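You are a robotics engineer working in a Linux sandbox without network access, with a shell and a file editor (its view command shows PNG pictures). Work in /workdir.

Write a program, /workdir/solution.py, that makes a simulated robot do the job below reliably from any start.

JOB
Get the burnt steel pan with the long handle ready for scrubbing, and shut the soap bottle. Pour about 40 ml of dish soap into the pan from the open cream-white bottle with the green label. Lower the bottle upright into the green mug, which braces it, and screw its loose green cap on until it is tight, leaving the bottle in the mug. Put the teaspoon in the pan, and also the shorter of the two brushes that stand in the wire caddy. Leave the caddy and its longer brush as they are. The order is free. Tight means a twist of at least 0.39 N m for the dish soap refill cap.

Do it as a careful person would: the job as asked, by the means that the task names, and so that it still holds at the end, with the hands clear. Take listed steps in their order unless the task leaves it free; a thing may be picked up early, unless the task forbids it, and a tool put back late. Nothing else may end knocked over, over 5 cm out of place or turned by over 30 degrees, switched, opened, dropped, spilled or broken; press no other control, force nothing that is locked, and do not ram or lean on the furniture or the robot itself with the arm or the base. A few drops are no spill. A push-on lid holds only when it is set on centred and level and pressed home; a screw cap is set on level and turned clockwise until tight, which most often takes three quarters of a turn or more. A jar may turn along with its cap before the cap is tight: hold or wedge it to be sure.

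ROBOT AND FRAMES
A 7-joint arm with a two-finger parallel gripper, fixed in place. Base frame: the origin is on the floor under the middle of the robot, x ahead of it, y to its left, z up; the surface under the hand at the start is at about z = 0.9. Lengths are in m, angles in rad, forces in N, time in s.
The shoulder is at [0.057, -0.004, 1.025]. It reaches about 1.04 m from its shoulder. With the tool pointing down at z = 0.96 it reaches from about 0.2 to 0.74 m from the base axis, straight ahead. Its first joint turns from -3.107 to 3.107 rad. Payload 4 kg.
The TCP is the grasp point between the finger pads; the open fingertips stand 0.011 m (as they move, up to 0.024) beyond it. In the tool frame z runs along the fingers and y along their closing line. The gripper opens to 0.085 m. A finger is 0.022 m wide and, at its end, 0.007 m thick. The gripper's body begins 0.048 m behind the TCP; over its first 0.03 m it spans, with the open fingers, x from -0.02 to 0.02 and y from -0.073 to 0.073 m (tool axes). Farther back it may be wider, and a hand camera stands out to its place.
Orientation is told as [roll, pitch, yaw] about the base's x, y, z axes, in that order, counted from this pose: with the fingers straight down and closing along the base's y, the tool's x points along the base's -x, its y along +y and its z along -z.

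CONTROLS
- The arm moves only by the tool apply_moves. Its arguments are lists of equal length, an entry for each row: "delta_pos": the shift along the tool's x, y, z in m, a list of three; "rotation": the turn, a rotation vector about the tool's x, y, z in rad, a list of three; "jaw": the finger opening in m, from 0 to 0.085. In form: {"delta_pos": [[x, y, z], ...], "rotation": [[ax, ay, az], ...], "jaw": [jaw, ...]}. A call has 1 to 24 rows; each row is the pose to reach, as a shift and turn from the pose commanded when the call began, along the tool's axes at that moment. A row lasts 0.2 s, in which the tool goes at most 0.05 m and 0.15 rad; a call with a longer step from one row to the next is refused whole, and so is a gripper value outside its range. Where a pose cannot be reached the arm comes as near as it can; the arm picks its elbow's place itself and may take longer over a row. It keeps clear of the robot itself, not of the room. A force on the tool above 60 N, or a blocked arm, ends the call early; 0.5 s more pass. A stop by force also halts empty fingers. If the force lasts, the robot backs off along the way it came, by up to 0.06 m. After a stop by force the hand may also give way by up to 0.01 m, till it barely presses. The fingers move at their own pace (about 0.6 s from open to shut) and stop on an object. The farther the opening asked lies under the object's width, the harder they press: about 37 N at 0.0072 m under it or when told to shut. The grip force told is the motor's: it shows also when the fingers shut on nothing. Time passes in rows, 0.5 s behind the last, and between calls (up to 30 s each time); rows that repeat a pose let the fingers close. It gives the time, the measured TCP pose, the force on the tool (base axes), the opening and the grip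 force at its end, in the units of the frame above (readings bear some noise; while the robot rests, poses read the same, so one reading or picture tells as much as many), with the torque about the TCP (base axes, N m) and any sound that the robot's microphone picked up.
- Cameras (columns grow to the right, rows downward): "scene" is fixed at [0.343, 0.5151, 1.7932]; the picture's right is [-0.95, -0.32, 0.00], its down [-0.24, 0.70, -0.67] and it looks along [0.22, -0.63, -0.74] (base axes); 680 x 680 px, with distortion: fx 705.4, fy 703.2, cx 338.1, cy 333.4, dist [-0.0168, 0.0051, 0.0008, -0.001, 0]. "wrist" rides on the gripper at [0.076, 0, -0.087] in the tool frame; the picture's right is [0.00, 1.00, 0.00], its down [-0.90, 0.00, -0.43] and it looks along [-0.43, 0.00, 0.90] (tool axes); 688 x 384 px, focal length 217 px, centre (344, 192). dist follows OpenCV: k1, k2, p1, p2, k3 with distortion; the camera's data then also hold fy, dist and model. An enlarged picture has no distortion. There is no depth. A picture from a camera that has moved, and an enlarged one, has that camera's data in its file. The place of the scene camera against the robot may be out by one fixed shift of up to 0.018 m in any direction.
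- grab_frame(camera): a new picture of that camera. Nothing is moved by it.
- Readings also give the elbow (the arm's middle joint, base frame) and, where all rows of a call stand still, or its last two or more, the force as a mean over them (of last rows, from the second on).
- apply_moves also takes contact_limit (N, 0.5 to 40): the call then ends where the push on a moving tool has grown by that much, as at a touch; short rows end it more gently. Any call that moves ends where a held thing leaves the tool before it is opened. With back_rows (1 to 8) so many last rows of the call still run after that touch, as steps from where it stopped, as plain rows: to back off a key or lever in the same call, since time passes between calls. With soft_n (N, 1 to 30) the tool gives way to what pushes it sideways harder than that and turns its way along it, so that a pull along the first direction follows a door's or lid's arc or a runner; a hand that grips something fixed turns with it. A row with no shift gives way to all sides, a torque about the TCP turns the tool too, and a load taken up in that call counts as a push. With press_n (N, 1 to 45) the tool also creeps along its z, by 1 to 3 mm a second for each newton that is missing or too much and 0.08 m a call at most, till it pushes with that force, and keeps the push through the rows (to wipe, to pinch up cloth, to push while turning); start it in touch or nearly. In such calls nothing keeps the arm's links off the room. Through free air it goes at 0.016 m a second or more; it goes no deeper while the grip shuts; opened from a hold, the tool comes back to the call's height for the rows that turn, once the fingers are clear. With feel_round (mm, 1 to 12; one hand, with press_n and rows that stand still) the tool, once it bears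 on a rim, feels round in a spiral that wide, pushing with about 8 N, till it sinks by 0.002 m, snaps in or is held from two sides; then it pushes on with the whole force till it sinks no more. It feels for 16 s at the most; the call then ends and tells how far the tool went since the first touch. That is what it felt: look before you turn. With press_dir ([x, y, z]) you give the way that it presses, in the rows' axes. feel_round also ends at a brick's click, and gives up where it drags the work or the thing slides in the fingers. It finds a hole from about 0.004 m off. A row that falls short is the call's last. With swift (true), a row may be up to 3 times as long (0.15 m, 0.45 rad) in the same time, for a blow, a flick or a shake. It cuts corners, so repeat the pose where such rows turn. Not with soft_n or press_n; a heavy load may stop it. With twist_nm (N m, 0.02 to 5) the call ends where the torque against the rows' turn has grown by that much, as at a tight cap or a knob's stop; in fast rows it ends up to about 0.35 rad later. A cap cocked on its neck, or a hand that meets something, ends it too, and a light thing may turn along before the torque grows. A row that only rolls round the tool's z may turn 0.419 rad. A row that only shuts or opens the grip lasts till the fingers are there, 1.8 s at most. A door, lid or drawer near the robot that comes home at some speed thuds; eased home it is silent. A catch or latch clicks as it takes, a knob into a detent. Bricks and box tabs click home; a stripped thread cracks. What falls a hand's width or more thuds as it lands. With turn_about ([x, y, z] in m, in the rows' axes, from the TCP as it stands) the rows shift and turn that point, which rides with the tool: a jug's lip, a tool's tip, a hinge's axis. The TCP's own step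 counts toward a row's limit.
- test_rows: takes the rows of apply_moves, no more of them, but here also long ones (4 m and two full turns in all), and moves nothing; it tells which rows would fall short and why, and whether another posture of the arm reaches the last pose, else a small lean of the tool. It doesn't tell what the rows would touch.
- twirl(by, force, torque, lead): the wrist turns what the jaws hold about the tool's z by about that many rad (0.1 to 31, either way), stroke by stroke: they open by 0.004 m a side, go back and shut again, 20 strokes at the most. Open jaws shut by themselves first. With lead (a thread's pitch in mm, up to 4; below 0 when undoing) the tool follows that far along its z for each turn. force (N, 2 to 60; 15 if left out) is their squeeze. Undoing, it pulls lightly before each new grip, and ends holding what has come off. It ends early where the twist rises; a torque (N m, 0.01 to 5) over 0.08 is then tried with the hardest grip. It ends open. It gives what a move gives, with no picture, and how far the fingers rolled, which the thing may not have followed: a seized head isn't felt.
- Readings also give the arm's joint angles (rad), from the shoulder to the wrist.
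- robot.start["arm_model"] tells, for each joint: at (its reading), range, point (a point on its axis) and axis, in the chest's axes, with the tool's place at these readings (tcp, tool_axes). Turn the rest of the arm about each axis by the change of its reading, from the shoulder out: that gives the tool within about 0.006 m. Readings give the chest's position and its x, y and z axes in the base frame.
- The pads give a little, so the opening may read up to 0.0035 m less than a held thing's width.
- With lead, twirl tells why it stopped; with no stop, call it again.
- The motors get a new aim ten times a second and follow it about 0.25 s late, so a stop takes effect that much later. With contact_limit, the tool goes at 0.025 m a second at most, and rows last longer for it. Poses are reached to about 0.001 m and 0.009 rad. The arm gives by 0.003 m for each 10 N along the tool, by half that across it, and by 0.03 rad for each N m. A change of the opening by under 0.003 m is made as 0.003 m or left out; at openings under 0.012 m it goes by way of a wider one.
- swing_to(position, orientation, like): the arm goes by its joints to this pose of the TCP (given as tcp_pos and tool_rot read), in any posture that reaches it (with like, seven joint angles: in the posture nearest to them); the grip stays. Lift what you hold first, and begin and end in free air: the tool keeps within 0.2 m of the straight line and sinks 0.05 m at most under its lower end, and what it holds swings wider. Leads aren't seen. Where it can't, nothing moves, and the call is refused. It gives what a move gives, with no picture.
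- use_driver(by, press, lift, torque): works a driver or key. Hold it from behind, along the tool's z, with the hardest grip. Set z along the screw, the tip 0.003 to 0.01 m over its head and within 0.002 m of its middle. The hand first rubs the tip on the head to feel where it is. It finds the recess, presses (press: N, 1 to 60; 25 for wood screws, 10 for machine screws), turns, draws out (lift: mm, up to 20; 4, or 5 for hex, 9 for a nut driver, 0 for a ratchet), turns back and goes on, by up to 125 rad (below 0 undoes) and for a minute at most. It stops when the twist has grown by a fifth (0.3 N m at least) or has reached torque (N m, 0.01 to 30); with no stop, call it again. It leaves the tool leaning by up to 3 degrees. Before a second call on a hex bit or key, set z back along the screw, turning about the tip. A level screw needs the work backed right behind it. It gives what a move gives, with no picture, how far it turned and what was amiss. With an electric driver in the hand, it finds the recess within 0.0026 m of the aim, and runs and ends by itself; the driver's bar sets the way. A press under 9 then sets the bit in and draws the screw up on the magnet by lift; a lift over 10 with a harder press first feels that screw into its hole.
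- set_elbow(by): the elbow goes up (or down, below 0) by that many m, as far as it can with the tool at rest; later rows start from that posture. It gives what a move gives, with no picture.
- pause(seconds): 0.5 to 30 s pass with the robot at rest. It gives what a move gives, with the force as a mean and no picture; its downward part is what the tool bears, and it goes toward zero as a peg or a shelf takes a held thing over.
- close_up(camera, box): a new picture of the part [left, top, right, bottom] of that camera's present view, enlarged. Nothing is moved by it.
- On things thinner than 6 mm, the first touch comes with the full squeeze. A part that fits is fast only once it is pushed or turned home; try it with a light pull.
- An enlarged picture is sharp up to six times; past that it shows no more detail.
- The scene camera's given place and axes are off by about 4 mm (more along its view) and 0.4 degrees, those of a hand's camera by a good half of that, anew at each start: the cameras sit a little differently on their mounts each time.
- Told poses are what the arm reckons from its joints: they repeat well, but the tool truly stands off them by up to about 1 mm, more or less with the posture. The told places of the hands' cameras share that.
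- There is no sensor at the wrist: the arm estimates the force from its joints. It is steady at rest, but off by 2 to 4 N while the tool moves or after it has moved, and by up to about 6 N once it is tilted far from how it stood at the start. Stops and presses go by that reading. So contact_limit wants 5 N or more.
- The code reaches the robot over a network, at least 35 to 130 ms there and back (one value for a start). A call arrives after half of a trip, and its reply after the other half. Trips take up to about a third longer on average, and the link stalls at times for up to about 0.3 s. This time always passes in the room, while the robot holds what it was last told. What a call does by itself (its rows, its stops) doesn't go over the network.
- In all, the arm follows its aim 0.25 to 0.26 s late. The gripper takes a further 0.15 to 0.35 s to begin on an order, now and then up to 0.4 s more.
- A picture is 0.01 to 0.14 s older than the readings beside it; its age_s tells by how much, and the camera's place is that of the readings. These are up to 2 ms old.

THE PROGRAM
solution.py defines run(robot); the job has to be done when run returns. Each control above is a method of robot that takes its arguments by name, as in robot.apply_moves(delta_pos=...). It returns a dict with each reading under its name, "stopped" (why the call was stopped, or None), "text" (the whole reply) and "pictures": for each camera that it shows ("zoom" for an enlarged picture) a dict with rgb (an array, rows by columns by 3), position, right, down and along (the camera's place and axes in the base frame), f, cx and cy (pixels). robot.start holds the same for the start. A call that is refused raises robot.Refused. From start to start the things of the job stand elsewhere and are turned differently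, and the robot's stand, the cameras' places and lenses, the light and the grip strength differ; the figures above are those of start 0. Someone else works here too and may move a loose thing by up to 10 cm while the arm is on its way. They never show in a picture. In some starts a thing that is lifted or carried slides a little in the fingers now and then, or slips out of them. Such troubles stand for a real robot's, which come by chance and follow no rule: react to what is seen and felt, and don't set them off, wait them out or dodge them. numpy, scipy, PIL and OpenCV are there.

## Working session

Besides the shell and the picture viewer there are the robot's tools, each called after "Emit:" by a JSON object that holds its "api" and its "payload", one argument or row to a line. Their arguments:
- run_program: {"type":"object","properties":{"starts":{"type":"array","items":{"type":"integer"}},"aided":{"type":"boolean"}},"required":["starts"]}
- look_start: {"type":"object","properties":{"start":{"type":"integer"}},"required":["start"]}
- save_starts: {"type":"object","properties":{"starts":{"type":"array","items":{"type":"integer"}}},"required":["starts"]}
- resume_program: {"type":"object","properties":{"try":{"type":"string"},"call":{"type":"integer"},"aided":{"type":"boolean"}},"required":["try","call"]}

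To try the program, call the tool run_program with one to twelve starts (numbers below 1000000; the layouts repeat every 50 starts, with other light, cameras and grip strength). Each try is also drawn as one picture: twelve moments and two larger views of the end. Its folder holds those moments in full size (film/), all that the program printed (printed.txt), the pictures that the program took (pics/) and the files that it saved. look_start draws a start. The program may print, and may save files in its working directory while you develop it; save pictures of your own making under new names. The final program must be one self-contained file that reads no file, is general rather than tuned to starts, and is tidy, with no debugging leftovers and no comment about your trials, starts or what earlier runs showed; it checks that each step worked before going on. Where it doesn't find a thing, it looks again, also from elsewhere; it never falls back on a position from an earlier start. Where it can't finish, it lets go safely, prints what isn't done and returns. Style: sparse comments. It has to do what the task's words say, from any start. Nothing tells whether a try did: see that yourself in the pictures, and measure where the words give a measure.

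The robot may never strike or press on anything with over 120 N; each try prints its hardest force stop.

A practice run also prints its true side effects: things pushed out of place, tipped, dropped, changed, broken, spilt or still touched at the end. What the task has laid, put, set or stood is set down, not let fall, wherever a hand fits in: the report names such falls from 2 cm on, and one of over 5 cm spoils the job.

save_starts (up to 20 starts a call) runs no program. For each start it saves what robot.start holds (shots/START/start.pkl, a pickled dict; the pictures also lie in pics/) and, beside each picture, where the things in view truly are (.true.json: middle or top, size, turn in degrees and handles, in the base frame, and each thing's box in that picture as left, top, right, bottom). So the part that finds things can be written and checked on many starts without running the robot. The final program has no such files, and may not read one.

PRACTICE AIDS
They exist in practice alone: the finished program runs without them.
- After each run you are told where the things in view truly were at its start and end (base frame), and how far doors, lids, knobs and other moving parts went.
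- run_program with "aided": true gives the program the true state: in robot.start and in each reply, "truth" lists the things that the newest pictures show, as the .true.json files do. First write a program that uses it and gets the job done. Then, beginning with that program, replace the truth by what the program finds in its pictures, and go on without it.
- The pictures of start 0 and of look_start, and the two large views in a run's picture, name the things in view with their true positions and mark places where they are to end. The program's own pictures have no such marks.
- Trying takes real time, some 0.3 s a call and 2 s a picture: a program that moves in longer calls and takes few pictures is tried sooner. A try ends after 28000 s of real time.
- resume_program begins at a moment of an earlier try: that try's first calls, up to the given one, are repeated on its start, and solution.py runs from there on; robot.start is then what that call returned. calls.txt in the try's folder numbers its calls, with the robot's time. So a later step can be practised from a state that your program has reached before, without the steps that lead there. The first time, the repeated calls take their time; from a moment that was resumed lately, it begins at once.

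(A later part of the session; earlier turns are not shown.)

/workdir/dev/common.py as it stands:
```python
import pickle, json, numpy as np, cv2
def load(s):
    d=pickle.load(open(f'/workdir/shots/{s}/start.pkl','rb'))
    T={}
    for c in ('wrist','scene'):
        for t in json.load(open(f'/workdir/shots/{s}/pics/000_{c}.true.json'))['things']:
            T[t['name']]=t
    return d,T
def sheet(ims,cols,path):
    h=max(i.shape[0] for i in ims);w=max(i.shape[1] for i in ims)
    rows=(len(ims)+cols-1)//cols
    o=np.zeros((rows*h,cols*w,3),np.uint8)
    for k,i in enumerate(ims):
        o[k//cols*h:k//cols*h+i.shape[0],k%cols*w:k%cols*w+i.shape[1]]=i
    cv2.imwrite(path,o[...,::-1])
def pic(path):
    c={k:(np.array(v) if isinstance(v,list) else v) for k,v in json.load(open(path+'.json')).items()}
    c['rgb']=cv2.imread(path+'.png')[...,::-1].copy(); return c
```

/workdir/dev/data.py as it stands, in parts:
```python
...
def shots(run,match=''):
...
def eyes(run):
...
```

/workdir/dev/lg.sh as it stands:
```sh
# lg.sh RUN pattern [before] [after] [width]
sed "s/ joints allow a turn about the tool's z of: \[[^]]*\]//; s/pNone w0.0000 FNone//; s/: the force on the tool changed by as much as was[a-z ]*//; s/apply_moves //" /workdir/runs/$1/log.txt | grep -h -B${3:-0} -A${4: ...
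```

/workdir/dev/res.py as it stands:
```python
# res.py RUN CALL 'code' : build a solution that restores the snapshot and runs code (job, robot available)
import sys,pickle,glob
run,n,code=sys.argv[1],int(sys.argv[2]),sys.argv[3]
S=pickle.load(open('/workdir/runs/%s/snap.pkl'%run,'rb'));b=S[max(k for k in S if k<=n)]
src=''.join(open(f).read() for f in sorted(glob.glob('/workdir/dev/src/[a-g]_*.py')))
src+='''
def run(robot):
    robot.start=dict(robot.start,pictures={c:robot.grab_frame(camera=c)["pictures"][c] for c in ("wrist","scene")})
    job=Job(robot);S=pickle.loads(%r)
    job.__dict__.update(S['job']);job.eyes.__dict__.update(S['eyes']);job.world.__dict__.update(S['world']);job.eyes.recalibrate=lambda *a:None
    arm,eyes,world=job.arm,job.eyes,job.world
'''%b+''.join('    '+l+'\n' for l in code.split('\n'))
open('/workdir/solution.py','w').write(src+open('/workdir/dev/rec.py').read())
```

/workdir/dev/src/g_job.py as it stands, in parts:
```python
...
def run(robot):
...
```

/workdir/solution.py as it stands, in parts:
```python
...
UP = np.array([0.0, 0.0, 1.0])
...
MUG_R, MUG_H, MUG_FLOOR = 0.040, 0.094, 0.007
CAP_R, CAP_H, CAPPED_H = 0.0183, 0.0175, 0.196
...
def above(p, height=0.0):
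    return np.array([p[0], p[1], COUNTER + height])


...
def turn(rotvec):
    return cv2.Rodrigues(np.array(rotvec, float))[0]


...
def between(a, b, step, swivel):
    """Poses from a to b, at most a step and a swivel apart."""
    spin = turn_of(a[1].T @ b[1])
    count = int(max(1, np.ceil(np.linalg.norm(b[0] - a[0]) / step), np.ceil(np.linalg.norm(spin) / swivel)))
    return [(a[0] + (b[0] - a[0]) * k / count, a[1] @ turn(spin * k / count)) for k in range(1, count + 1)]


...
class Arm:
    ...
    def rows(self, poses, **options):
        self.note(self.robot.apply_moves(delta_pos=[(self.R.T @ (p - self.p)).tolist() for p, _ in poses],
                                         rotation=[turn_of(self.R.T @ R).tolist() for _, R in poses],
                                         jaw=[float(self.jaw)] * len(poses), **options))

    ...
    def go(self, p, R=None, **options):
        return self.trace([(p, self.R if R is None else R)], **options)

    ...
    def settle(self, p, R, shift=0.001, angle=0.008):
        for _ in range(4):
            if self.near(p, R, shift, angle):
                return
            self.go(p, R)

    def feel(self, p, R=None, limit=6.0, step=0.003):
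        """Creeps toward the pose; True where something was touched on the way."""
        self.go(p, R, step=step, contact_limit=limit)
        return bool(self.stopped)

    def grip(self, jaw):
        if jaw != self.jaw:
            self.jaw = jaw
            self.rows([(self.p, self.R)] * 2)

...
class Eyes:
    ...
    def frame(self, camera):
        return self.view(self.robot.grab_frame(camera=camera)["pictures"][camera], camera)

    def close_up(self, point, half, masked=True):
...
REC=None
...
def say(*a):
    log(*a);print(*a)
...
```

```bash
cd /workdir/dev && cat sv.py data.py; bash lg.sh 032_start111 "^16[7-9] \|^17[0-3] " 0 2 170 | head -20; grep -n "def mug_score" -A16 src/d_a_score.py; grep -n "def pan_rim_score" -A14 src/d_a_score.py; grep -n "def green" -A6 src/*.py; grep -n "def average" -A6 src/*.py
```

```text
from data import *
# sv.py runs regex cols scale [maxn]
ims=[]
for r in runs(sys.argv[1]):
    for s in shots(r,sys.argv[2]):
        if len(sys.argv)>5 and s.cam not in sys.argv[5]: continue
        im=s.pic['rgb'];sc=float(sys.argv[4])*(384/680 if s.cam=='scene' and len(sys.argv)<=5 else 1)
        im=cv2.resize(im,None,fx=sc,fy=sc,interpolation=cv2.INTER_AREA);cv2.putText(im,'%s %d'%(s.run[4:],s.n),(3,12),0,0.4,(255,255,0));ims.append(im)
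sheet(ims,int(sys.argv[3]),'/workdir/view/a.png');print(len(ims))
import glob,sys,time
from common import *
exec(''.join(open(f).read() for f in sorted(glob.glob('/workdir/dev/src/[a-g]_*.py'))))
exec(open('/workdir/dev/stub.py').read().split('def locate_all')[0])
class Shot: pass
def shots(run,match=''):
    run=glob.glob('/workdir/runs/'+run)[0] if not run.startswith('/') else run
    S,start=pickle.load(open(run+'/shots.pkl','rb'))
    class Rb: pass
    Rb.start=start;W=World();a=Arm(Rb,W)
    F=sorted(glob.glob(run+'/pics/*.png'))[-len(S):]
    for s,f in zip(S,F):
        assert s['cam'] in f
        if not __import__('re').search(match,s['tag']): continue
        o=Shot();o.__dict__.update(s);o.run=run.split('/')[-1]
        a.note(dict(start,**{k:s[k] for k in ('tcp_pos','tool_rot','joint angles','gripper_width')}))
        o.p,o.R,o.q,o.arm=a.p,a.R,a.q,a;o.cover=a.body(a.p,a.R,a.q)
        o.pic=pic(f[:-4]);o.file=f;o.at,o.facing,o.inward=true_world(s['T'])
        yield o
def draw(v,pts,im=None,col=(255,0,0),r=0):
    im=(255*(v.rgb/255.)**0.7).astype(np.uint8) if im is None else im
    for u in v.project(np.reshape(pts,(-1,3))): cv2.circle(im,tuple(np.round(np.clip(u,-99,2000)).astype(int).tolist()),r,col,-1 if r<3 else 1)
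    return im
def runs(pat): return sorted(d for p in pat.split(',') for d in glob.glob('/workdir/runs/'+p+('*' if 'start' not in p else '')) if glob.glob(d+'/shots.pkl'))
_g={}
def greys(run):
    if run not in _g:
        _g[run]=np.mean([np.median(s.pic['rgb'],axis=(0,1))+1 for s in shots('/workdir/runs/'+run,'survey/outlook|survey/sweep')],0)
    return _g[run]
def mk(s,corr=None,masked=True):
    v=View(s.pic,None if s.cam=='scene' else greys(s.run),corr)
    if not masked: return v
    if s.cam=='scene': v.hide(s.cover)
    else:
        sp=np.zeros((0,4))
        if 0.06<s.gripper_width<0.07: sp=placed(Hold((BOTTLE_H-BOTTLE_GRIP_H)*Hold.SQUARE,Hold.SQUARE).spheres(),s.p,s.R)
        v.hide(sp,[b@s.R.T+s.p for b in hand_blocks(s.gripper_width)])
    return v
LOG=[]
def log(*a): LOG.append(a)
say=log
_c={}
def eyes(run):
    E=Eyes.__new__(Eyes);E.planes=[];E.correction={};E.rims=[];r='/workdir/runs/'+run
    for s in list(shots(r,'calibrate/glance'))[-3:]:
        v=mk(s);E.rims.append(Sighting(v,above(fit_mug(v,s.at['mug'],0)[0],MUG_H)))
    E.recalibrate();E.first=E.correction['wrist']
    for s in list(shots(r,'held_mouth'))[:1]:
        v=mk(s,E.first,False);m=s.at['bottle']+BOTTLE_H*UP;g=Sighting(v,near_mouth(v,m,UP,0.008));E.recalibrate((g,m,UP,0.0007),(g,s.p,s.R[:,1],0.0005))
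    s=next(shots(r,'survey/frame'));E.world=World();E.world.at=s.at;E.align_scene(mk(s))
    return E
def corr(run,cam='wrist'):
    if run not in _c: _c[run]=eyes(run)
    return _c[run].correction['scene' if cam=='scene' else 'wrist']
def cv(s,masked=True): return mk(s,corr(s.run,s.cam),masked)
167 310.6 spoon/take_rod:spoon/grip p[0.592, -0.2031, 1.1294] w0.0260 F[-1.0, 1.7, 0.6]   
168 314.1 spoon/take_rod:spoon/travel/move p[0.6405, -0.2093, 0.9949] w0.0260 F[-1.3, 1.3, 1.0]   
169 0.0 close_up spoon/take_rod:spoon/close_in:spoon/check:spoon/glance:spoon/close_up    
  score 0.44
  measure spoon (array([ 0.63752834, -0.21235172,  0.9       ]), np.float64(13.535028349216027))
170 319.9 spoon/take_rod:spoon/close_in:spoon/feel/go p[0.6412, -0.2031, 0.9251] w0.0260 F[-0.7, 1.3, 1.4]   
171 0.0 close_up spoon/take_rod:spoon/close_in:spoon/check:spoon/glance:spoon/close_up    
  score 0.49
  measure spoon (array([ 0.64952834, -0.19135172,  0.9       ]), np.float64(13.665928043115603))
172 323.7 spoon/take_rod:spoon/go p[0.6394, -0.2097, 0.9974] w0.0260 F[-0.8, 1.2, -1.6]   
  TROUBLE spoon the spoon was not where the hand went for it 
173 325.2 pause let_go/wait p[0.6392, -0.2097, 0.9964] w0.0260 F[-1.0, 2.0, -0.6]   
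174 327.0 let_go/rise/go p[0.6379, -0.2096, 1.161] w0.0260 F[-1.0, 0.9, -0.2]   
175 329.0 let_go/grip p[0.6384, -0.2094, 1.1602] w0.0851 F[-0.1, 0.8, 0.3]   
34:def mug_score(view, places):
35-    """A green wall under an opening that is light at its edge and dark at its floor."""
36-    out, to = ring(12), view.position - places
37-    wall = places[:, None, None] + MUG_R * 0.95 * out + np.array([0.02, 0.05, 0.075])[:, None, None] * UP
38-    shown = (to @ out.T - MUG_R) / np.linalg.norm(to, axis=1, keepdims=True)
39-    glaze = average(np.where(shown > 0.6 * shown.max(1, keepdims=True), mug_green(*view.sample(wall)).mean(1), np.nan), 0.15)
40-    inside = view.sample(places[:, None] + (MUG_H - 0.004) * UP + 0.032 * out)
41-    beside = places[:, None] + 0.05 * UP + np.array([-0.056, 0.056])[:, None] * flanks(view, places)[:, None]
42-    bare = 1 - average(ramp(green(*inside), 0.1, 0.4)) - 0.4 * np.nan_to_num(average(mug_green(*view.sample(beside))))
43-    floor = average(view.sample(places[:, None] + 0.02 * UP + disc(0.012))[0])
44-    handle = np.nan_to_num(mug_green(*view.sample(places[:, None] + 0.07 * UP + 0.058 * ring(36)))).max(1)
45-    well = average(ramp(inside[0] - floor[:, None], 0.15, 0.6)) ** 2 * handle
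46-    slant = ramp(shown.max(1), 0.1, 0.25)
47-    return bare * (np.where(slant > 0, slant * glaze, 0) + np.where(slant < 1, (1 - slant) * well, 0))
48-
49-
50-def bottle_score(view, places):
src/d_a_score.py:18:def green(lightness, over_red, over_blue):
src/d_a_score.py-19-    return np.minimum(over_red, 0.7 * over_blue + 0.05)
src/d_a_score.py-20-
src/d_a_score.py-21-
src/d_a_score.py-22-def mug_green(lightness, over_red, over_blue):
src/d_a_score.py-23-    return ramp(over_red, 0.25, 0.5) * ramp(over_blue, 0.1, 0.3) * ramp(over_red - over_blue, -0.15, 0.0)
src/d_a_score.py-24-
src/c_cam.py:87:def average(values, share=0.5):
src/c_cam.py-88-    """The mean over the last axis; NaN where less than that share of it is in sight."""
src/c_cam.py-89-    seen = np.isfinite(values).sum(-1)
src/c_cam.py-90-    return np.where(seen >= share * values.shape[-1], np.nansum(values, -1) / np.maximum(seen, 1), np.nan)
src/c_cam.py-91-
src/c_cam.py-92-
src/c_cam.py-93-def lattice(halves, steps):
```

```bash
cd /workdir/dev && cat src/c_cam.py
```

```text
EYE = np.array([0.076, 0.0, -0.087])
EYE_AXES = np.array([[0.0, 1.0, 0.0], [-0.902, 0.0, -0.4317], [-0.4317, 0.0, 0.902]])


def blocked(eye, rays, spheres):
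    offsets = spheres[:, :3] - eye
    tangent = np.sum(offsets ** 2, axis=1) - spheres[:, 3] ** 2
    return (rays @ offsets[tangent > 0].T > np.sqrt(tangent[tangent > 0])).any(-1)


def hand_blocks(jaw):
    """Corners of convex blocks that hold the parts of the gripper which its own camera sees."""
    half, tip = jaw / 2, fingertip(jaw)
    plates = ((0.012, [(half, tip + 0.0015), (half + 0.009, tip + 0.0015), (half + 0.018, tip - 0.04), (half, tip - 0.04)]),
              (0.021, [(half + 0.002, tip - 0.036), (half + 0.022, tip - 0.036), (half + 0.034, tip - 0.056),
                       (0.045, -0.1), (0.0, -0.075)]),
              (0.040, [(0.0, -0.064), (0.022, -0.064), (0.04, -0.085), (0.0, -0.085)]))
    return [np.array([[x, side * y, z] for x in (-depth, depth) for y, z in corners])
            for depth, corners in plates for side in (-1, 1)]


class View:
    """A picture with its camera. Colours are logarithms, counted from the given grey."""

    def __init__(self, picture, grey=None, correction=None):
        self.told = np.array(picture["position"], float)
        self.told_axes = Rotation.from_matrix([picture["right"], picture["down"], picture["along"]]).as_matrix()
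        self.focal = np.array([picture["f"], picture.get("fy", picture["f"])], float)
        self.centre = np.array([picture["cx"], picture["cy"]], float) - 0.5
        self.dist = picture.get("dist")
        self.correct(np.zeros(6) if correction is None else correction)
        self.rgb = np.asarray(picture["rgb"], np.float32)
        self.grey = np.median(self.rgb, axis=(0, 1)) + 1 if grey is None else grey
        self.hidden = np.zeros(self.rgb.shape[:2], np.uint8)
        self.blurred = {}

    def correct(self, correction):
        """Shifts and turns the camera in its own axes."""
        self.position = self.told + correction[:3] @ self.told_axes
        self.axes = turn(correction[3:]) @ self.told_axes

    def project(self, P):
        local = (np.asarray(P, float) - self.position) @ self.axes.T
        flat = local[..., :2] / np.maximum(local[..., 2:], 1e-3)
        if self.dist is not None:
            k1, k2, p1, p2, k3 = self.dist
            x, y = np.clip(flat[..., 0], -1.5, 1.5), np.clip(flat[..., 1], -1.5, 1.5)
            r2 = x * x + y * y
            gain = 1 + r2 * (k1 + r2 * (k2 + r2 * k3))
            flat = np.stack([x * gain + 2 * p1 * x * y + p2 * (r2 + 2 * x * x),
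                             y * gain + p1 * (r2 + 2 * y * y) + 2 * p2 * x * y], -1)
        return flat * self.focal + self.centre

    def ray(self, pixel):
        flat = (np.asarray(pixel, float) - self.centre) / self.focal
        return unit(np.concatenate([flat, np.ones_like(flat[..., :1])], -1) @ self.axes)

    def scale(self, P):
        """Pixels to the metre at a point."""
        return self.focal[0] / np.maximum((P - self.position) @ self.axes[2], 0.01)

    def hide(self, spheres, blocks=()):
        rows, columns = self.hidden.shape
        rays = self.ray(np.stack(np.meshgrid(np.arange(1.5, columns, 4), np.arange(1.5, rows, 4)), -1))
        hit = blocked(self.position, rays, spheres).astype(np.uint8)
        self.hidden |= cv2.resize(hit, (columns, rows), interpolation=cv2.INTER_NEAREST)
        self.blurred = {}
        for block in blocks:
            cv2.fillConvexPoly(self.hidden, cv2.convexHull(np.clip(self.project(block), -2e4, 2e4).astype(np.int32)), 1)

    def sample(self, P, blur=0.7):
        """Lightness, green over red and green over blue at the points; NaN where they are out of sight."""
        blur = max(0.5, round(2 * blur) / 2)
        if blur not in self.blurred:
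            red, green, blue = cv2.split(np.log(cv2.GaussianBlur(self.rgb, (0, 0), blur) / np.float32(self.grey) + 0.06))
            self.blurred[blur] = cv2.merge([(red + 2 * green + blue) / 4, green - red, green - blue])
            self.blurred[blur][self.hidden > 0] = np.nan
        pixels = np.clip(self.project(P), -9, 9999).astype(np.float32)
        count = pixels.size // 2
        values = cv2.remap(self.blurred[blur], np.resize(pixels, (count // 512 + 1, 512, 2)), None, cv2.INTER_LINEAR,
                           borderMode=cv2.BORDER_CONSTANT, borderValue=(np.nan,) * 3)
        return values.reshape(-1, 3)[:count].T.reshape(3, *pixels.shape[:-1])


def average(values, share=0.5):
    """The mean over the last axis; NaN where less than that share of it is in sight."""
    seen = np.isfinite(values).sum(-1)
    return np.where(seen >= share * values.shape[-1], np.nansum(values, -1) / np.maximum(seen, 1), np.nan)


def lattice(halves, steps):
    axes = [np.arange(-round(half / step), round(half / step) + 1) * step for half, step in zip(halves, steps)]
    return np.stack(np.meshgrid(*axes, indexing="ij"), -1).reshape(-1, len(axes))


def patch(centre, half, step):
    return centre + lattice([half, half, 0], [step] * 3)


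def peak(score, places):
    scores = np.nan_to_num(score(places), nan=-1.0)
    return places[scores.argmax()], float(scores.max())


def edge_marks(view, points, outward, measure, reach):
    """Where the measure falls most steeply across an outline: pixels, and normals scaled by how clear that is."""
    steps = np.linspace(-1.3, 1.3, 53) * reach
    scale = view.scale(points)
    pixel = 1 / np.median(scale)
    profile = measure(*view.sample(points[:, None] + steps[:, None] * outward[:, None], 1.0))
    width = max(0.1 * reach, 0.7 * pixel) / (steps[1] - steps[0])
    fall = -2.5 * width * ndimage.gaussian_filter1d(profile, width, axis=1, order=1, mode="nearest", truncate=2.5)
    fall = np.nan_to_num(fall) * (np.abs(steps) <= reach) * (1 - 0.25 * (steps / reach) ** 2)
    tangent = unit(np.gradient(view.project(points), axis=0) + 1e-9)
    marks = view.project(points + steps[fall.argmax(1), None] * outward)
    return marks, tangent[:, ::-1] * [1, -1] / scale[:, None], ramp(fall.max(1), 0.02, 0.08)


def fit_outline(views, outline, params, spread, reaches):
    """Fits outline(params, view), a list of (points, outward, measure), to edges; also gives the share that fits."""
    prior = params = np.array(params, float)
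    for reach in reaches:
        found = [edge_marks(view, *part, reach) for view in views for part in outline(params, view)]
        marks, normals, weights = (np.concatenate(column) for column in zip(*found))
        slack = reach / 4

        def misses(x):
            pixels = np.concatenate([view.project(part[0]) for view in views for part in outline(x, view)])
            return np.sum((pixels - marks) * normals, axis=1) / slack

        params = optimize.least_squares(lambda x: np.r_[weights * np.arcsinh(misses(x)), (x - prior) / spread],
                                        params, loss="soft_l1", x_scale=spread, max_nfev=25).x
    return params, float(np.mean((weights > 0.3) & (np.abs(misses(params)) < 1.5)))


def circle(centre, radius, measure, axis=UP, span=(-np.pi, np.pi), count=72):
    outward = heading(np.linspace(*span, count, endpoint=False)) @ turn_between(UP, axis).T
    return centre + radius * outward, outward, measure
```

```bash
cd /workdir/dev && cat > pv.py <<'E'
from data import *
# pv.py cols scale run:n,n,n ...
ims=[]
for a in sys.argv[3:]:
    r,ns=a.split(':');ns=[int(n) for n in ns.split(',')]
    for s in shots(r):
        if s.n in ns and (s.cam=='zoom' or 'frame' in s.tag):
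            im=(255*(s.pic['rgb']/255.)**0.7).astype(np.uint8);sc=float(sys.argv[2])*384/im.shape[0]
            im=cv2.resize(im,None,fx=sc,fy=sc,interpolation=cv2.INTER_AREA);cv2.putText(im,'%s %d'%(s.run[4:],s.n),(3,12),0,0.4,(255,255,0));ims.append(im)
sheet(ims,int(sys.argv[1]),'/workdir/view/a.png');print(len(ims))
E
for r in 116 124 119; do grep -B3 "^  moved" ../runs/032_start$r/log.txt | grep close_up | cut -d' ' -f1 | tr '\n' ' '; echo; done; sed -n '/^def spoon_scores/,/^def brush/p' src/d_a_score.py; sed -n '/^def fit_spoon/,/^FITS/p' src/d_fit.py | head -60; grep -n "FITS" -A3 src/d_fit.py
```

```text
61 73 83 114 124 216 220 249 253 
48 58 91 101 137 147 258 262 290 294 
55 67 78 108 118 205 209 236 240 249 253 262 266 275 279 318 322 
def spoon_scores(views, centre, half, step, azimuths):
    """For each place of a patch, how well a spoon's shape matches there, and the azimuth of its bowl."""
    odd = np.array([oddness(view, above(centre, 0.006), half + 0.102, step) for view in views], np.float32)
    looks = np.isfinite(odd).sum(0).astype(np.float32)
    seen, odd = np.sign(looks), np.nansum(odd, 0) / (looks + 0.1 * (len(views) - 1) + 1e-6)
    border, offsets = round(0.102 / step), patch(0, 0.102, step)
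    scores = []
    for azimuth in azimuths:
        along, across = (offsets @ turn(azimuth * UP)).T[:2].reshape(2, 2 * border + 1, -1)
        oval, across = np.hypot((along - 0.048) / 0.022, across / 0.0145), np.abs(across)
        shaft = (along > -0.068) & (along < 0.022)
        zones = [shaft & (across < 0.003), oval < 0.9, shaft & (np.abs(across - 0.011) < 0.005),
                 (np.abs(oval - 1.4) < 0.3) & (along > 0.03)]
        zones += [(np.abs(along - end) < 0.012) & (across < 0.004) for end in (-0.085, 0.085)]
        means = []
        for zone in zones:
            kernel = (zone / zone.sum()).astype(np.float32)
            total, share = (cv2.filter2D(layer, -1, kernel)[border:-border, border:-border] for layer in (odd, seen))
            means.append((total + 0.012) / (share + 0.08))
        handle, bowl, sides, halo, *ends = means
        shape = np.maximum(handle - sides, 0) * np.maximum(bowl - halo + 0.3 * handle, 0) / 1.3
        scores.append((np.sqrt(shape) * (1 - 0.6 * np.max(ends, 0))).ravel())
    return np.max(scores, 0), azimuths[np.argmax(scores, 0)]


def edge_direction(views, centre):
    """The azimuth, to a quarter turn, of the long straight edges on the counter."""
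    angles, votes = np.radians(np.arange(0, 180, 0.5)), np.zeros(360)
    for view in views:
        slopes = np.nan_to_num(np.gradient(counter_map(view, centre, 0.5, 0.003)[0]))
        rows, columns = np.nonzero(np.hypot(*slopes) > 0.03)
        normals = np.arctan2(slopes[1], slopes[0])[rows, columns]
        for k, angle in enumerate(angles):
            fits = np.abs(np.sin(normals - angle)) < 0.15
            votes[k] += np.sum(np.bincount((rows[fits] * np.cos(angle) + columns[fits] * np.sin(angle) + 500.3).astype(int) // 2) ** 2.0)
    return float(angles[votes.reshape(2, -1).sum(0).argmax()])


# For each thing: its score in wide pictures, and the least score that is worth a closer look.
LOOKS = {"bottle": (bottle_score, 0.3), "mug": (mug_score, 0.25), "cap": (cap_score, 0.25), "pan": (pan_score, 0.2),
         "caddy": (caddy_score, 0.15), "spoon": (None, 0.25),
         "brush": (lambda view, places: tuft_score(view, places + 0.02 * UP), 0.3)}


def search(name, views, centre, half, allowed):
    """The likeliest of the allowed places for a thing, its facing there and the score; or None."""
    score, least = LOOKS[name]
    step = 0.003 if name == "spoon" else 0.01
    half = step * round(half / step)
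    places, azimuths = patch(above(centre), half, step), np.radians(np.arange(0.0, 360.0, 6.0))
    scores, facings, free = np.zeros(len(places)), np.zeros(len(places)), allowed(places)
    if name == "spoon":
        scores, facings = spoon_scores(views, centre, half, step, azimuths)
        scores = scores * free
    elif free.any():
        scores[free] = agreed(score, views, places[free])
    if name == "pan":
        floors, scores = scores, np.zeros(len(places))
        for k in np.argsort(-floors)[:300]:
            handles = agreed(handle_score, views, places[k], azimuths)
            scores[k], facings[k] = floors[k] * (0.3 + 0.7 * handles.max()), azimuths[handles.argmax()]
    best = scores.argmax()
    return (places[best], facings[best], scores[best]) if scores[best] > least else None
def fit_spoon(view, place, facing):
    for half, step, turns in ((0.03, 0.002, np.arange(0.0, 360.0, 6.0)), (0.005, 0.001, np.arange(-6.0, 6.1, 1.5))):
        scores, facings = spoon_scores([view], place, half, step, (facing or 0.0) + np.radians(turns))
        place, facing = patch(place, half, step)[scores.argmax()], facings[scores.argmax()]
    log("score", round(scores.max(), 2))
    return (place, facing) if scores.max() > 0.35 else None


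def fit_brush(view, place, _):
    """The brush where it lies on the counter: its middle and the azimuth of its head."""
    ways = ring(120)

    def score(rows):
        way = ways[rows[:, 3].astype(int)][:, None]
        handle = rows[:, None, :3] + np.linspace(-0.07, 0.015, 7)[:, None] * (way + 0.08 * UP) + 0.014 * UP
        return wood_score(view, handle, way) * tuft_score(view, rows[:, :3] + 0.054 * way[:, 0] + 0.02 * UP)

    middles = patch(place, 0.064, 0.004)
    rows = np.c_[np.repeat(middles, 40, 0), np.tile(np.arange(0, 120, 3), len(middles))]
    best, _ = peak(score, rows)
    best, top = peak(score, (best + lattice([0.006, 0.006, 0, 2], [0.001, 0.001, 1, 1])))
    log("score", round(top, 2))
    return (best[:3], azimuth_of(ways[int(best[3])])) if top > 0.2 else None


def fit_stem(views, head):
    """The upright handle under the short brush's head: a point at the height of the grip, and its axis."""
    heights = np.linspace(-0.016, 0.012, 8)[:, None]
    grip, score = peak(lambda places: agreed(wood_score, views, places[:, None] + heights * UP, UP),
                       patch(above(head, BRUSH_GRIP_H), 0.028, 0.001))
    log("stem", round(score, 2))
    if score < 0.5:
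        return None

    def sides(x, view):
        axis = np.r_[x[2:], 1.0]
        line = np.r_[x[:2], grip[2]] + heights * axis
        return [(line + BRUSH_R * out, out, lambda *colour: colour[0]) for out in np.multiply.outer([-1, 1], flanks(view, line, axis))]

    x = fit_outline(views, sides, [*grip[:2], 0, 0], [0.003, 0.003, 0.1, 0.1], (0.003, 0.0015))[0]
    return np.r_[x[:2], grip[2]], unit([*x[2:], 1.0])


FITS = {"bottle": fit_bottle, "mug": fit_mug, "pan": fit_pan, "cap": fit_cap, "spoon": fit_spoon, "brush": fit_brush}
170:FITS = {"bottle": fit_bottle, "mug": fit_mug, "pan": fit_pan, "cap": fit_cap, "spoon": fit_spoon, "brush": fit_brush}
171-
172-
173-def differ(before, after):
```

```bash
cd /workdir/dev && python3 pv.py 5 0.75 032_start111:166,169,171 032_start113:98,99 032_start116:83,84 032_start124:58,59 032_start119:236,240,241,205,209 2>&1 | tail -3
```

```text
14
```

View /workdir/view/a.png

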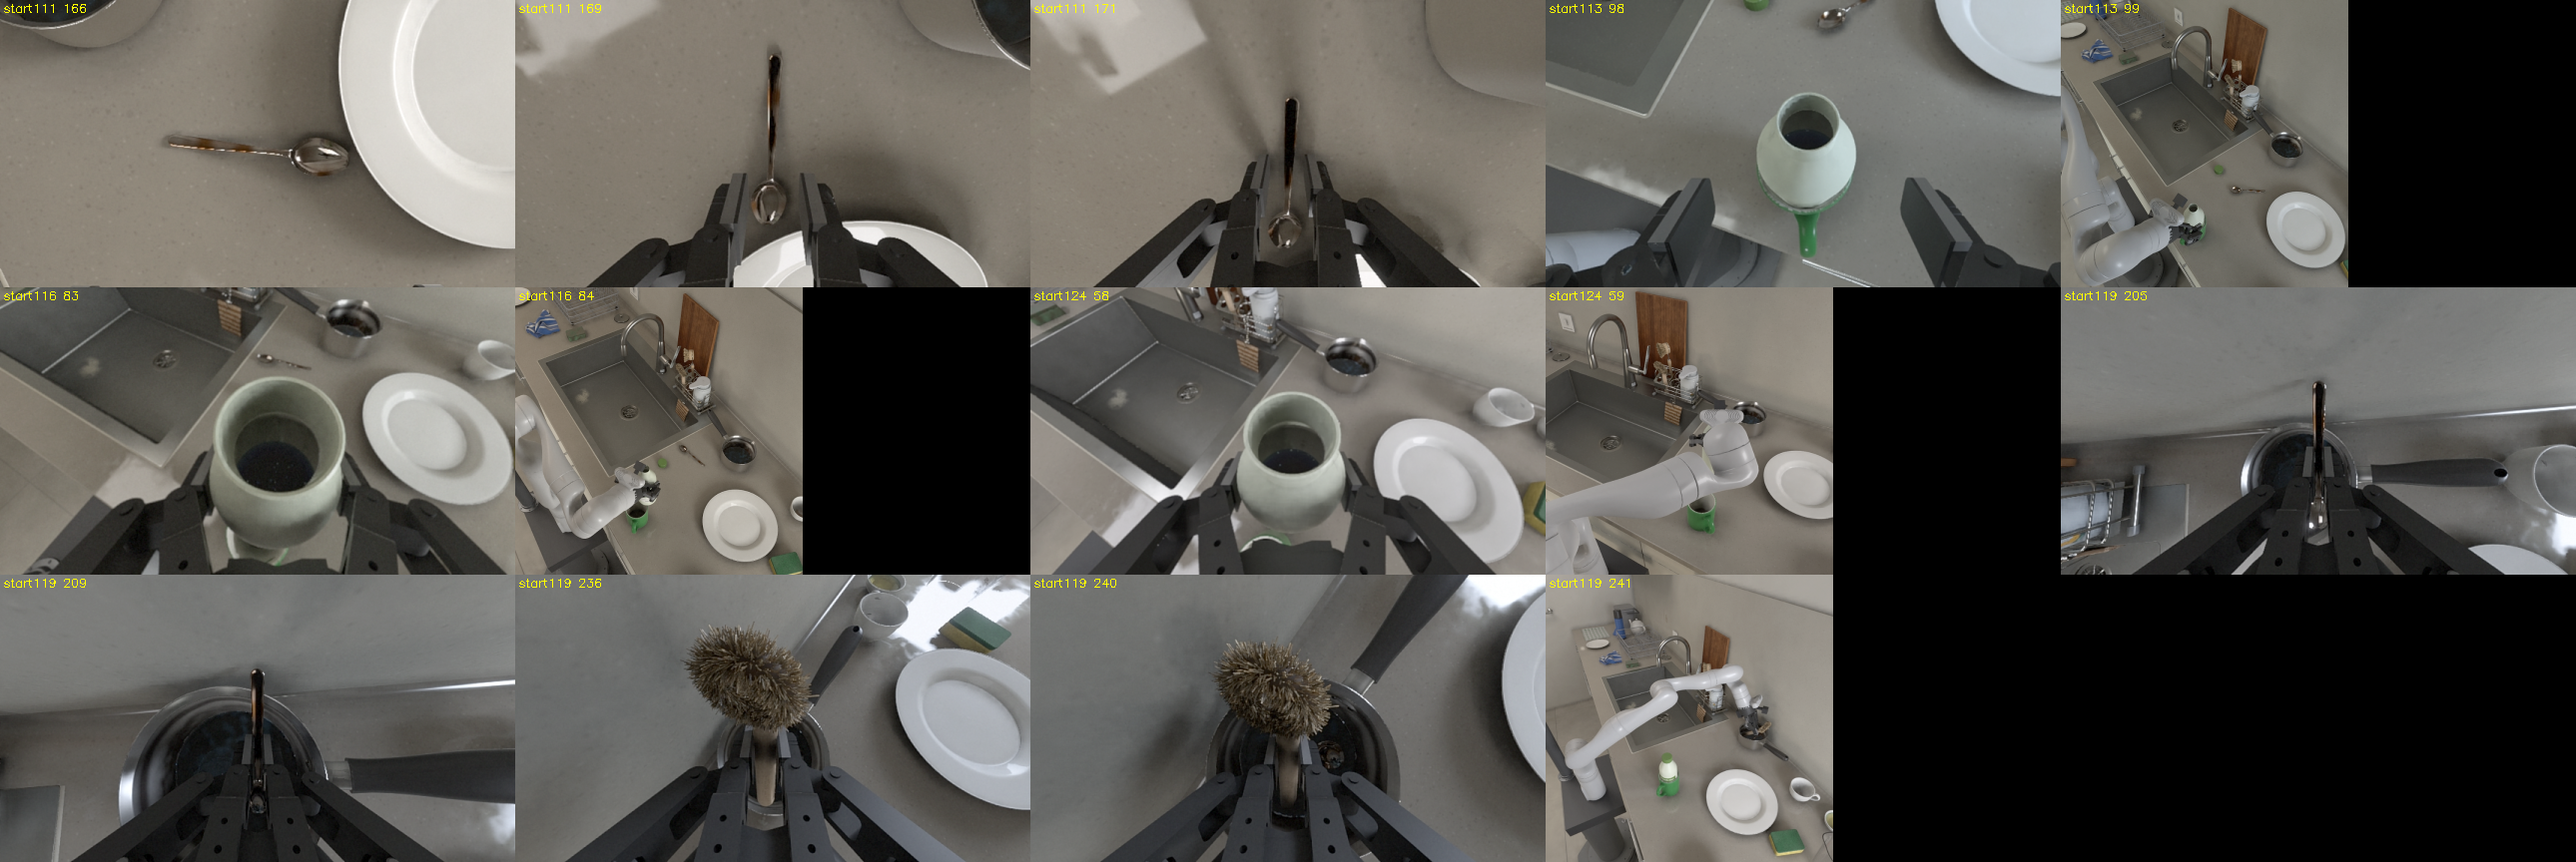

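```bash
cd /workdir/dev && bash lg.sh 032_start115 "rub_round  p\|rub_round p\|capped\|twist " 0 0 230 | sed 's/cap\/rub_round//' | awk 'NR>22' | sed 's/mug\[[^]]*\] y[-0-9]* t[0-9]*//; s/stopped in row/STOP/; s/^  twist \[[^]]*\] \[[^]]*\]/   d/' | cut -c1-170 | head -40; sed -n '/^def differ/,/^def /p' src/d_fit.py
```

```text
149 256.8  p[0.3751, -0.1421, 1.1232] w0.0260 F[5.2, 1.8, 53.9]   cap[0.372, -0.143, 1.092] y24 t0
   d [ 2.5 -1.1 20.2]
150 258.2  p[0.3741, -0.1425, 1.1229] w0.0260 F[6.1, 0.4, 54.3]   bottle[0.372, -0.142, 1.002] y171 t0  cap[0.372, -0.142, 1.092] y8 t0
   d [ 1.5 -1.5 19.9]
  capped 1.0 0.9 [ 0.3724 -0.1416]
161 276.4  p[0.3718, -0.1408, 1.1238] w0.0232 F[-5.6, 2.5, 43.6]   bottle[0.375, -0.143, 1.002] y171 t1  cap[0.377, -0.144, 1.092] y8 t1
162 278.4  p[0.3729, -0.1408, 1.1225] w0.0281 F[-4.6, 4.5, 46.3]   bottle[0.375, -0.143, 1.002] y168 t0 cap[0.375, -0.143, 1.092] y-5 t0
   d [ 0.5  0.8 19.5]
163 280.4  p[0.3724, -0.1414, 1.1204] w0.0304 F[-3.2, 2.5, 46.7]    cap[0.375, -0.143, 1.092] y-7 t0
   d [-0.   0.2 17.4]
164 282.5  p[0.373, -0.1418, 1.1185] w0.0293 F[-4.8, 2.6, 46.3]   bottle[0.375, -0.143, 1.002] y167 t0 cap[0.375, -0.143, 1.092] y-8 t0
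   d [ 0.6 -0.2 15.5]
  capped 1.0 0.85 [ 0.3739 -0.1415]
173 296.4  p[0.3726, -0.1401, 1.1234] w0.0240 F[-5.4, 1.6, 45.1]   bottle[0.376, -0.143, 1.002] y167 t1 cap[0.377, -0.144, 1.092] y-8 t1
174 298.4  p[0.3733, -0.1415, 1.1222] w0.0276 F[-5.5, 0.9, 46.5]   bottle[0.376, -0.142, 1.002] y164 t1  cap[0.377, -0.143, 1.092] y-10 t0
   d [-0.6  0.  19.2]
175 300.3  p[0.3753, -0.1424, 1.1161] w0.0343 F[-2.4, -0.5, 40.2]   bottle[0.375, -0.142, 1.002] y163 t0 cap[0.376, -0.142, 1.092] y-12 t0
   d [ 1.4 -0.9 13.1]
  capped 1.0 0.86 [ 0.3748 -0.1406]
186 316.7  p[0.3741, -0.1402, 1.1236] w0.0236 F[-6.4, 4.3, 44.0]   bottle[0.377, -0.143, 1.002] y163 t1 cap[0.378, -0.143, 1.092] y-11 t1
187 318.7  p[0.3744, -0.1404, 1.1225] w0.0264 F[-7.1, 2.2, 49.6]   bottle[0.377, -0.141, 1.002] y160 t1  cap[0.378, -0.142, 1.092] y-15 t1
   d [-0.4  0.2 19.5]
188 320.1  p[0.3744, -0.1409, 1.1218] w0.0268 F[-6.7, 1.8, 48.2]   bottle[0.377, -0.141, 1.002] y158 t1  cap[0.378, -0.141, 1.092] y-17 t0
   d [-0.4 -0.3 18.8]
189 321.4  p[0.3748, -0.1407, 1.1198] w0.0283 F[-4.4, 1.4, 46.5]   bottle[0.377, -0.141, 1.002] y157 t0 cap[0.378, -0.141, 1.092] y-18 t0
   d [-0.  -0.1 16.8]
190 323.8  p[0.3752, -0.1416, 1.1191] w0.0268 F[-2.7, 1.3, 47.5]   bottle[0.377, -0.141, 1.002] y156 t0  cap[0.378, -0.141, 1.092] y-19 t0
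   d [ 0.4 -1.  16.1]
  capped 1.0 0.86 [ 0.3767 -0.1394]
200 338.4  p[0.3761, -0.1396, 1.1234] w0.0240 F[-5.9, 4.0, 46.7]   bottle[0.379, -0.142, 1.002] y156 t1 cap[0.38, -0.142, 1.092] y-19 t1
201 339.9  p[0.3757, -0.1393, 1.123] w0.0232 F[-7.6, 3.0, 49.9]   bottle[0.378, -0.141, 1.002] y154 t1 cap[0.379, -0.141, 1.092] y-21 t0
   d [-1.   0.1 20. ]
202 341.5  p[0.3769, -0.1395, 1.118] w0.0404 F[-5.3, 0.9, 42.6]   bottle[0.379, -0.14, 1.002] y152 t1  cap[0.379, -0.14, 1.092] y-25 t1
   d [ 0.2 -0.1 15. ]
  capped 1.0 0.86 [ 0.3776 -0.1391]
211 353.3  p[0.3787, -0.1395, 1.1237] w0.0240 F[-3.1, 1.4, 44.8]   
212 355.3  p[0.378, -0.1395, 1.1222] w0.0276 F[-3.7, 1.6, 50.3]   bottle[0.378, -0.14, 1.002] y148 t0 cap[0.379, -0.14, 1.092] y-31 t0
   d [ 0.4 -0.4 19.2]
213 356.8  p[0.3792, -0.1401, 1.12] w0.0293 F[-0.1, -1.2, 45.4]   bottle[0.378, -0.139, 1.002] y147 t0  cap[0.378, -0.139, 1.092] y-32 t0
   d [ 1.6 -1.  17. ]
def differ(before, after):
    """Whether something lies on the pan's floor in one map of it and not in the other."""
    inside = np.linalg.norm(patch(0, 0.06, 0.001), axis=1).reshape(121, 121) < 0.057
    old, new = (ndimage.gaussian_filter(floor[0], 1.0) for floor in (before, after))
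    new = new - middle_value((new - old)[inside])
    change = np.maximum(new - ndimage.maximum_filter(old, 5), ndimage.minimum_filter(old, 5) - new)
    log("in pan", np.sum(inside & (change > 0.12)))
    return np.sum(inside & (change > 0.12)) > 400


def soap_level(view, mouth, axis):
```

```bash
cd /workdir/dev && cat > pw.py <<'E'
from data import *
# pw.py cols cam x0,y0,x1,y1 scale run:n,n ...
ims=[];x0,y0,x1,y1=eval(sys.argv[3])
for a in sys.argv[5:]:
    r,ns=a.split(':');ns=[int(n) for n in ns.split(',')]
    for s in shots(r):
        if s.n in ns and s.cam==sys.argv[2]:
            im=(255*(s.pic['rgb'][y0:y1,x0:x1]/255.)**0.6).astype(np.uint8);sc=float(sys.argv[4])
            im=cv2.resize(im,None,fx=sc,fy=sc,interpolation=cv2.INTER_CUBIC);cv2.putText(im,'%s %d'%(s.run[4:],s.n),(3,12),0,0.4,(255,255,0));ims.append(im);print(s.n,s.tool_rot,s.R[:,1].round(2))
sheet(ims,int(sys.argv[1]),'/workdir/view/a.png')
E
python3 pw.py 5 wrist 284,215,404,335 2.5 032_start115:129,130,131,160,161,162,163,210,211,213 2>&1 | tail -12; bash lg.sh 032_start115 "^16[01] \|^13[01] \|^22[0-9] " 0 0 260 | sed 's/cap\/rub_round//'
```

```text
Traceback (most recent call last):
  File "/workdir/dev/pw.py", line 10, in <module>
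    sheet(ims,int(sys.argv[1]),'/workdir/view/a.png')
    ~~~~~^^^^^^^^^^^^^^^^^^^^^^^^^^^^^^^^^^^^^^^^^^^^
  File "/workdir/dev/common.py", line 10, in sheet
    h=max(i.shape[0] for i in ims);w=max(i.shape[1] for i in ims)
ValueError: max() iterable argument is empty
130 229.3  p[0.3722, -0.141, 1.1257] w0.0244 F[-2.4, 1.5, 45.8]   cap[0.374, -0.141, 1.094] y-176 t0
131 231.9  p[0.3724, -0.1408, 1.1265] w0.0211 F[-0.4, -1.4, 5.2] stopped in row 4: the held thing left the tool; the commanded pose is   bottle[0.373, -0.141, 1.002] y172 t0 cap[0.373, -0.141, 1.094] y168 t0
160 273.4 /feel/go p[0.3725, -0.1416, 1.1248] w0.0244 F[-0.1, -0.5, 1.6] stopped in row 8
161 276.4  p[0.3718, -0.1408, 1.1238] w0.0232 F[-5.6, 2.5, 43.6]   bottle[0.375, -0.143, 1.002] y171 t1 mug[0.382, -0.158, 0.947] y-62 t0 cap[0.377, -0.144, 1.092] y8 t1
220 366.0 /grip p[0.3773, -0.1395, 1.1738] w0.0236 F[-0.7, -0.1, -0.5]   
221 366.8 /settle/go p[0.3778, -0.1381, 1.1336] w0.0236 F[0.9, 0.3, 0.6]   
222 368.9 /feel/go p[0.3782, -0.139, 1.1246] w0.0236 F[-1.9, -0.8, 1.2] stopped in row 8
223 371.1  p[0.3782, -0.1388, 1.1235] w0.0248 F[-3.4, 2.2, 45.5]   cap[0.379, -0.14, 1.092] y-34 t0
224 372.1  p[0.3783, -0.1388, 1.1234] w0.0248 F[-1.2, 0.1, 50.7]   bottle[0.378, -0.14, 1.002] y141 t0 cap[0.379, -0.14, 1.092] y-39 t0
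225 373.3  p[0.3789, -0.1389, 1.1235] w0.0248 F[-2.6, 0.9, 54.6]   bottle[0.378, -0.139, 1.002] y135 t0 mug[0.383, -0.157, 0.947] y-74 t0 cap[0.379, -0.139, 1.092] y-47 t0
226 374.3  p[0.3785, -0.139, 1.1235] w0.0248 F[-2.3, 1.2, 54.2]   bottle[0.378, -0.139, 1.002] y128 t0 cap[0.378, -0.139, 1.092] y-54 t0
227 375.3  p[0.379, -0.1397, 1.1234] w0.0248 F[-1.4, -1.1, 55.9]   bottle[0.378, -0.139, 1.002] y120 t0 mug[0.383, -0.157, 0.947] y-75 t0 cap[0.379, -0.14, 1.092] y-62 t0
228 376.3  p[0.3786, -0.1393, 1.1234] w0.0248 F[-0.6, -0.4, 54.3]   bottle[0.378, -0.139, 1.002] y113 t0 mug[0.382, -0.157, 0.947] y-75 t0 cap[0.378, -0.139, 1.092] y-69 t0
229 377.3  p[0.3786, -0.1397, 1.1234] w0.0248 F[-0.7, -0.3, 55.1]   bottle[0.378, -0.139, 1.002] y105 t0 cap[0.378, -0.139, 1.092] y-77 t0
```

View /workdir/view/a.png

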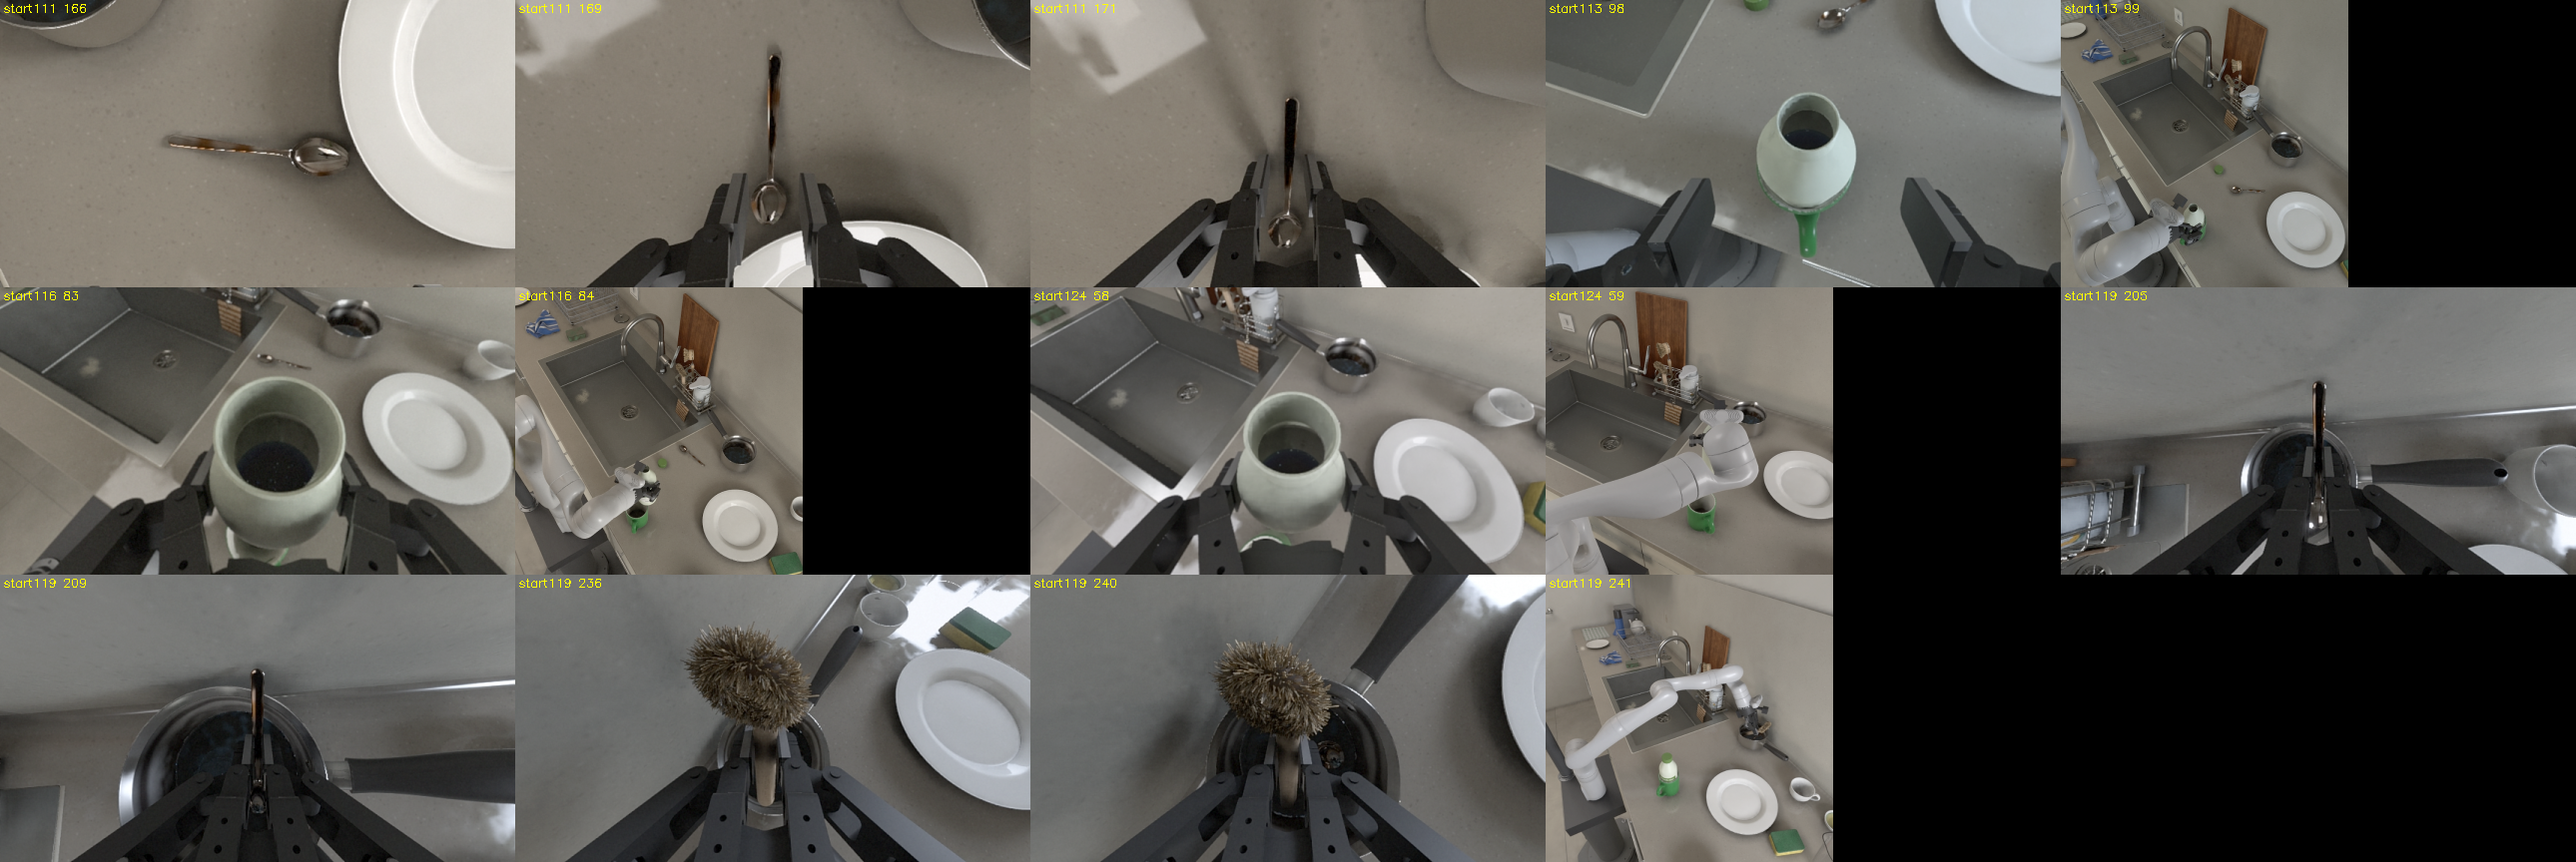

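```bash
cd /workdir/dev && cat > ex_tight.txt <<'E'
R=arm.R;top=above(arm.p,MUG_FLOOR+CAPPED_H);arm.jaw=0.024
def rel():
    T=REC.T;return int((T['cap']['yaw']-T['bottle']['yaw'])%360),int(T['bottle']['yaw']),int(T['mug']['yaw'])
def stroke(jaw,off,n=8,step=0.14,press=55.5):
    top[:2]=REC.T['cap']['centre'][:2];c0=top.copy();top[:]=top+off*R[:,1]*[1,1,0]
    arm.go(top+0.04*UP,R);arm.grip(jaw)
    arm.settle(top+0.031*UP,R);arm.feel(top+0.015*UP,R,step=0.002);arm.rows([(arm.p,arm.R)]*8,press_n=min(press,45))
    d0=(1000*(REC.T['cap']['centre']-c0)@R[:,:2]).round();F0=(arm.force@R[:,:2]).round();eyes.close_up(top,0.04,False)
    tw=[];F=[];y0=REC.T['cap']['yaw'];z0=arm.p[2]
    for k in range(1,n+1):
        shift=np.r_[0.25*(top-arm.p)[:2],np.clip(0.00025*(arm.force[2]-press),-0.003,0.003)]
        arm.rows(between((arm.p,arm.R),(arm.p+shift,turn(-k*step*UP)@R),0.01,0.08))
        tw.append(arm.torque[2]);F.append(arm.force[2])
        if arm.stopped or arm.p[2]<z0-0.004: break
    say(jaw,off,'shift',d0,F0,'n',k,'F',np.round(np.mean(F[-5:])),'T',np.round(np.mean(tw[-5:]),2),'follow',round((y0-REC.T['cap']['yaw'])%360/np.degrees(k*step),2),rel()[0],(1000*(arm.p-top)).round(1),arm.width,bool(arm.stopped))
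    arm.go(arm.p+0.03*UP,step=0.01) or arm.go(top+0.04*UP);eyes.frame('wrist')
for jaw in (0.024,0.020,0.016,0.012):
    for off in (0,0.002,-0.002): stroke(jaw,off)
E
python3 res.py 032_start115 158 "$(cat ex_tight.txt)" && python3 -m py_compile ../solution.py; bash lg.sh 032_start115 "^15[6-9] " 0 0 120
```

```text
156 0.0 close_up cap/cap_on_bottle/close_up    
157 269.6 cap/rub_round/grip p[0.3727, -0.1416, 1.1728] w0.0244 F[-0.6, -0.6, -1.1]   
158 270.4 cap/rub_round/settle/go p[0.3722, -0.141, 1.1345] w0.0244 F[-0.2, -0.4, -0.5]   
159 271.2 cap/rub_round/settle/go p[0.373, -0.1421, 1.1337] w0.0244 F[0.1, -1.1, -0.1]   
```

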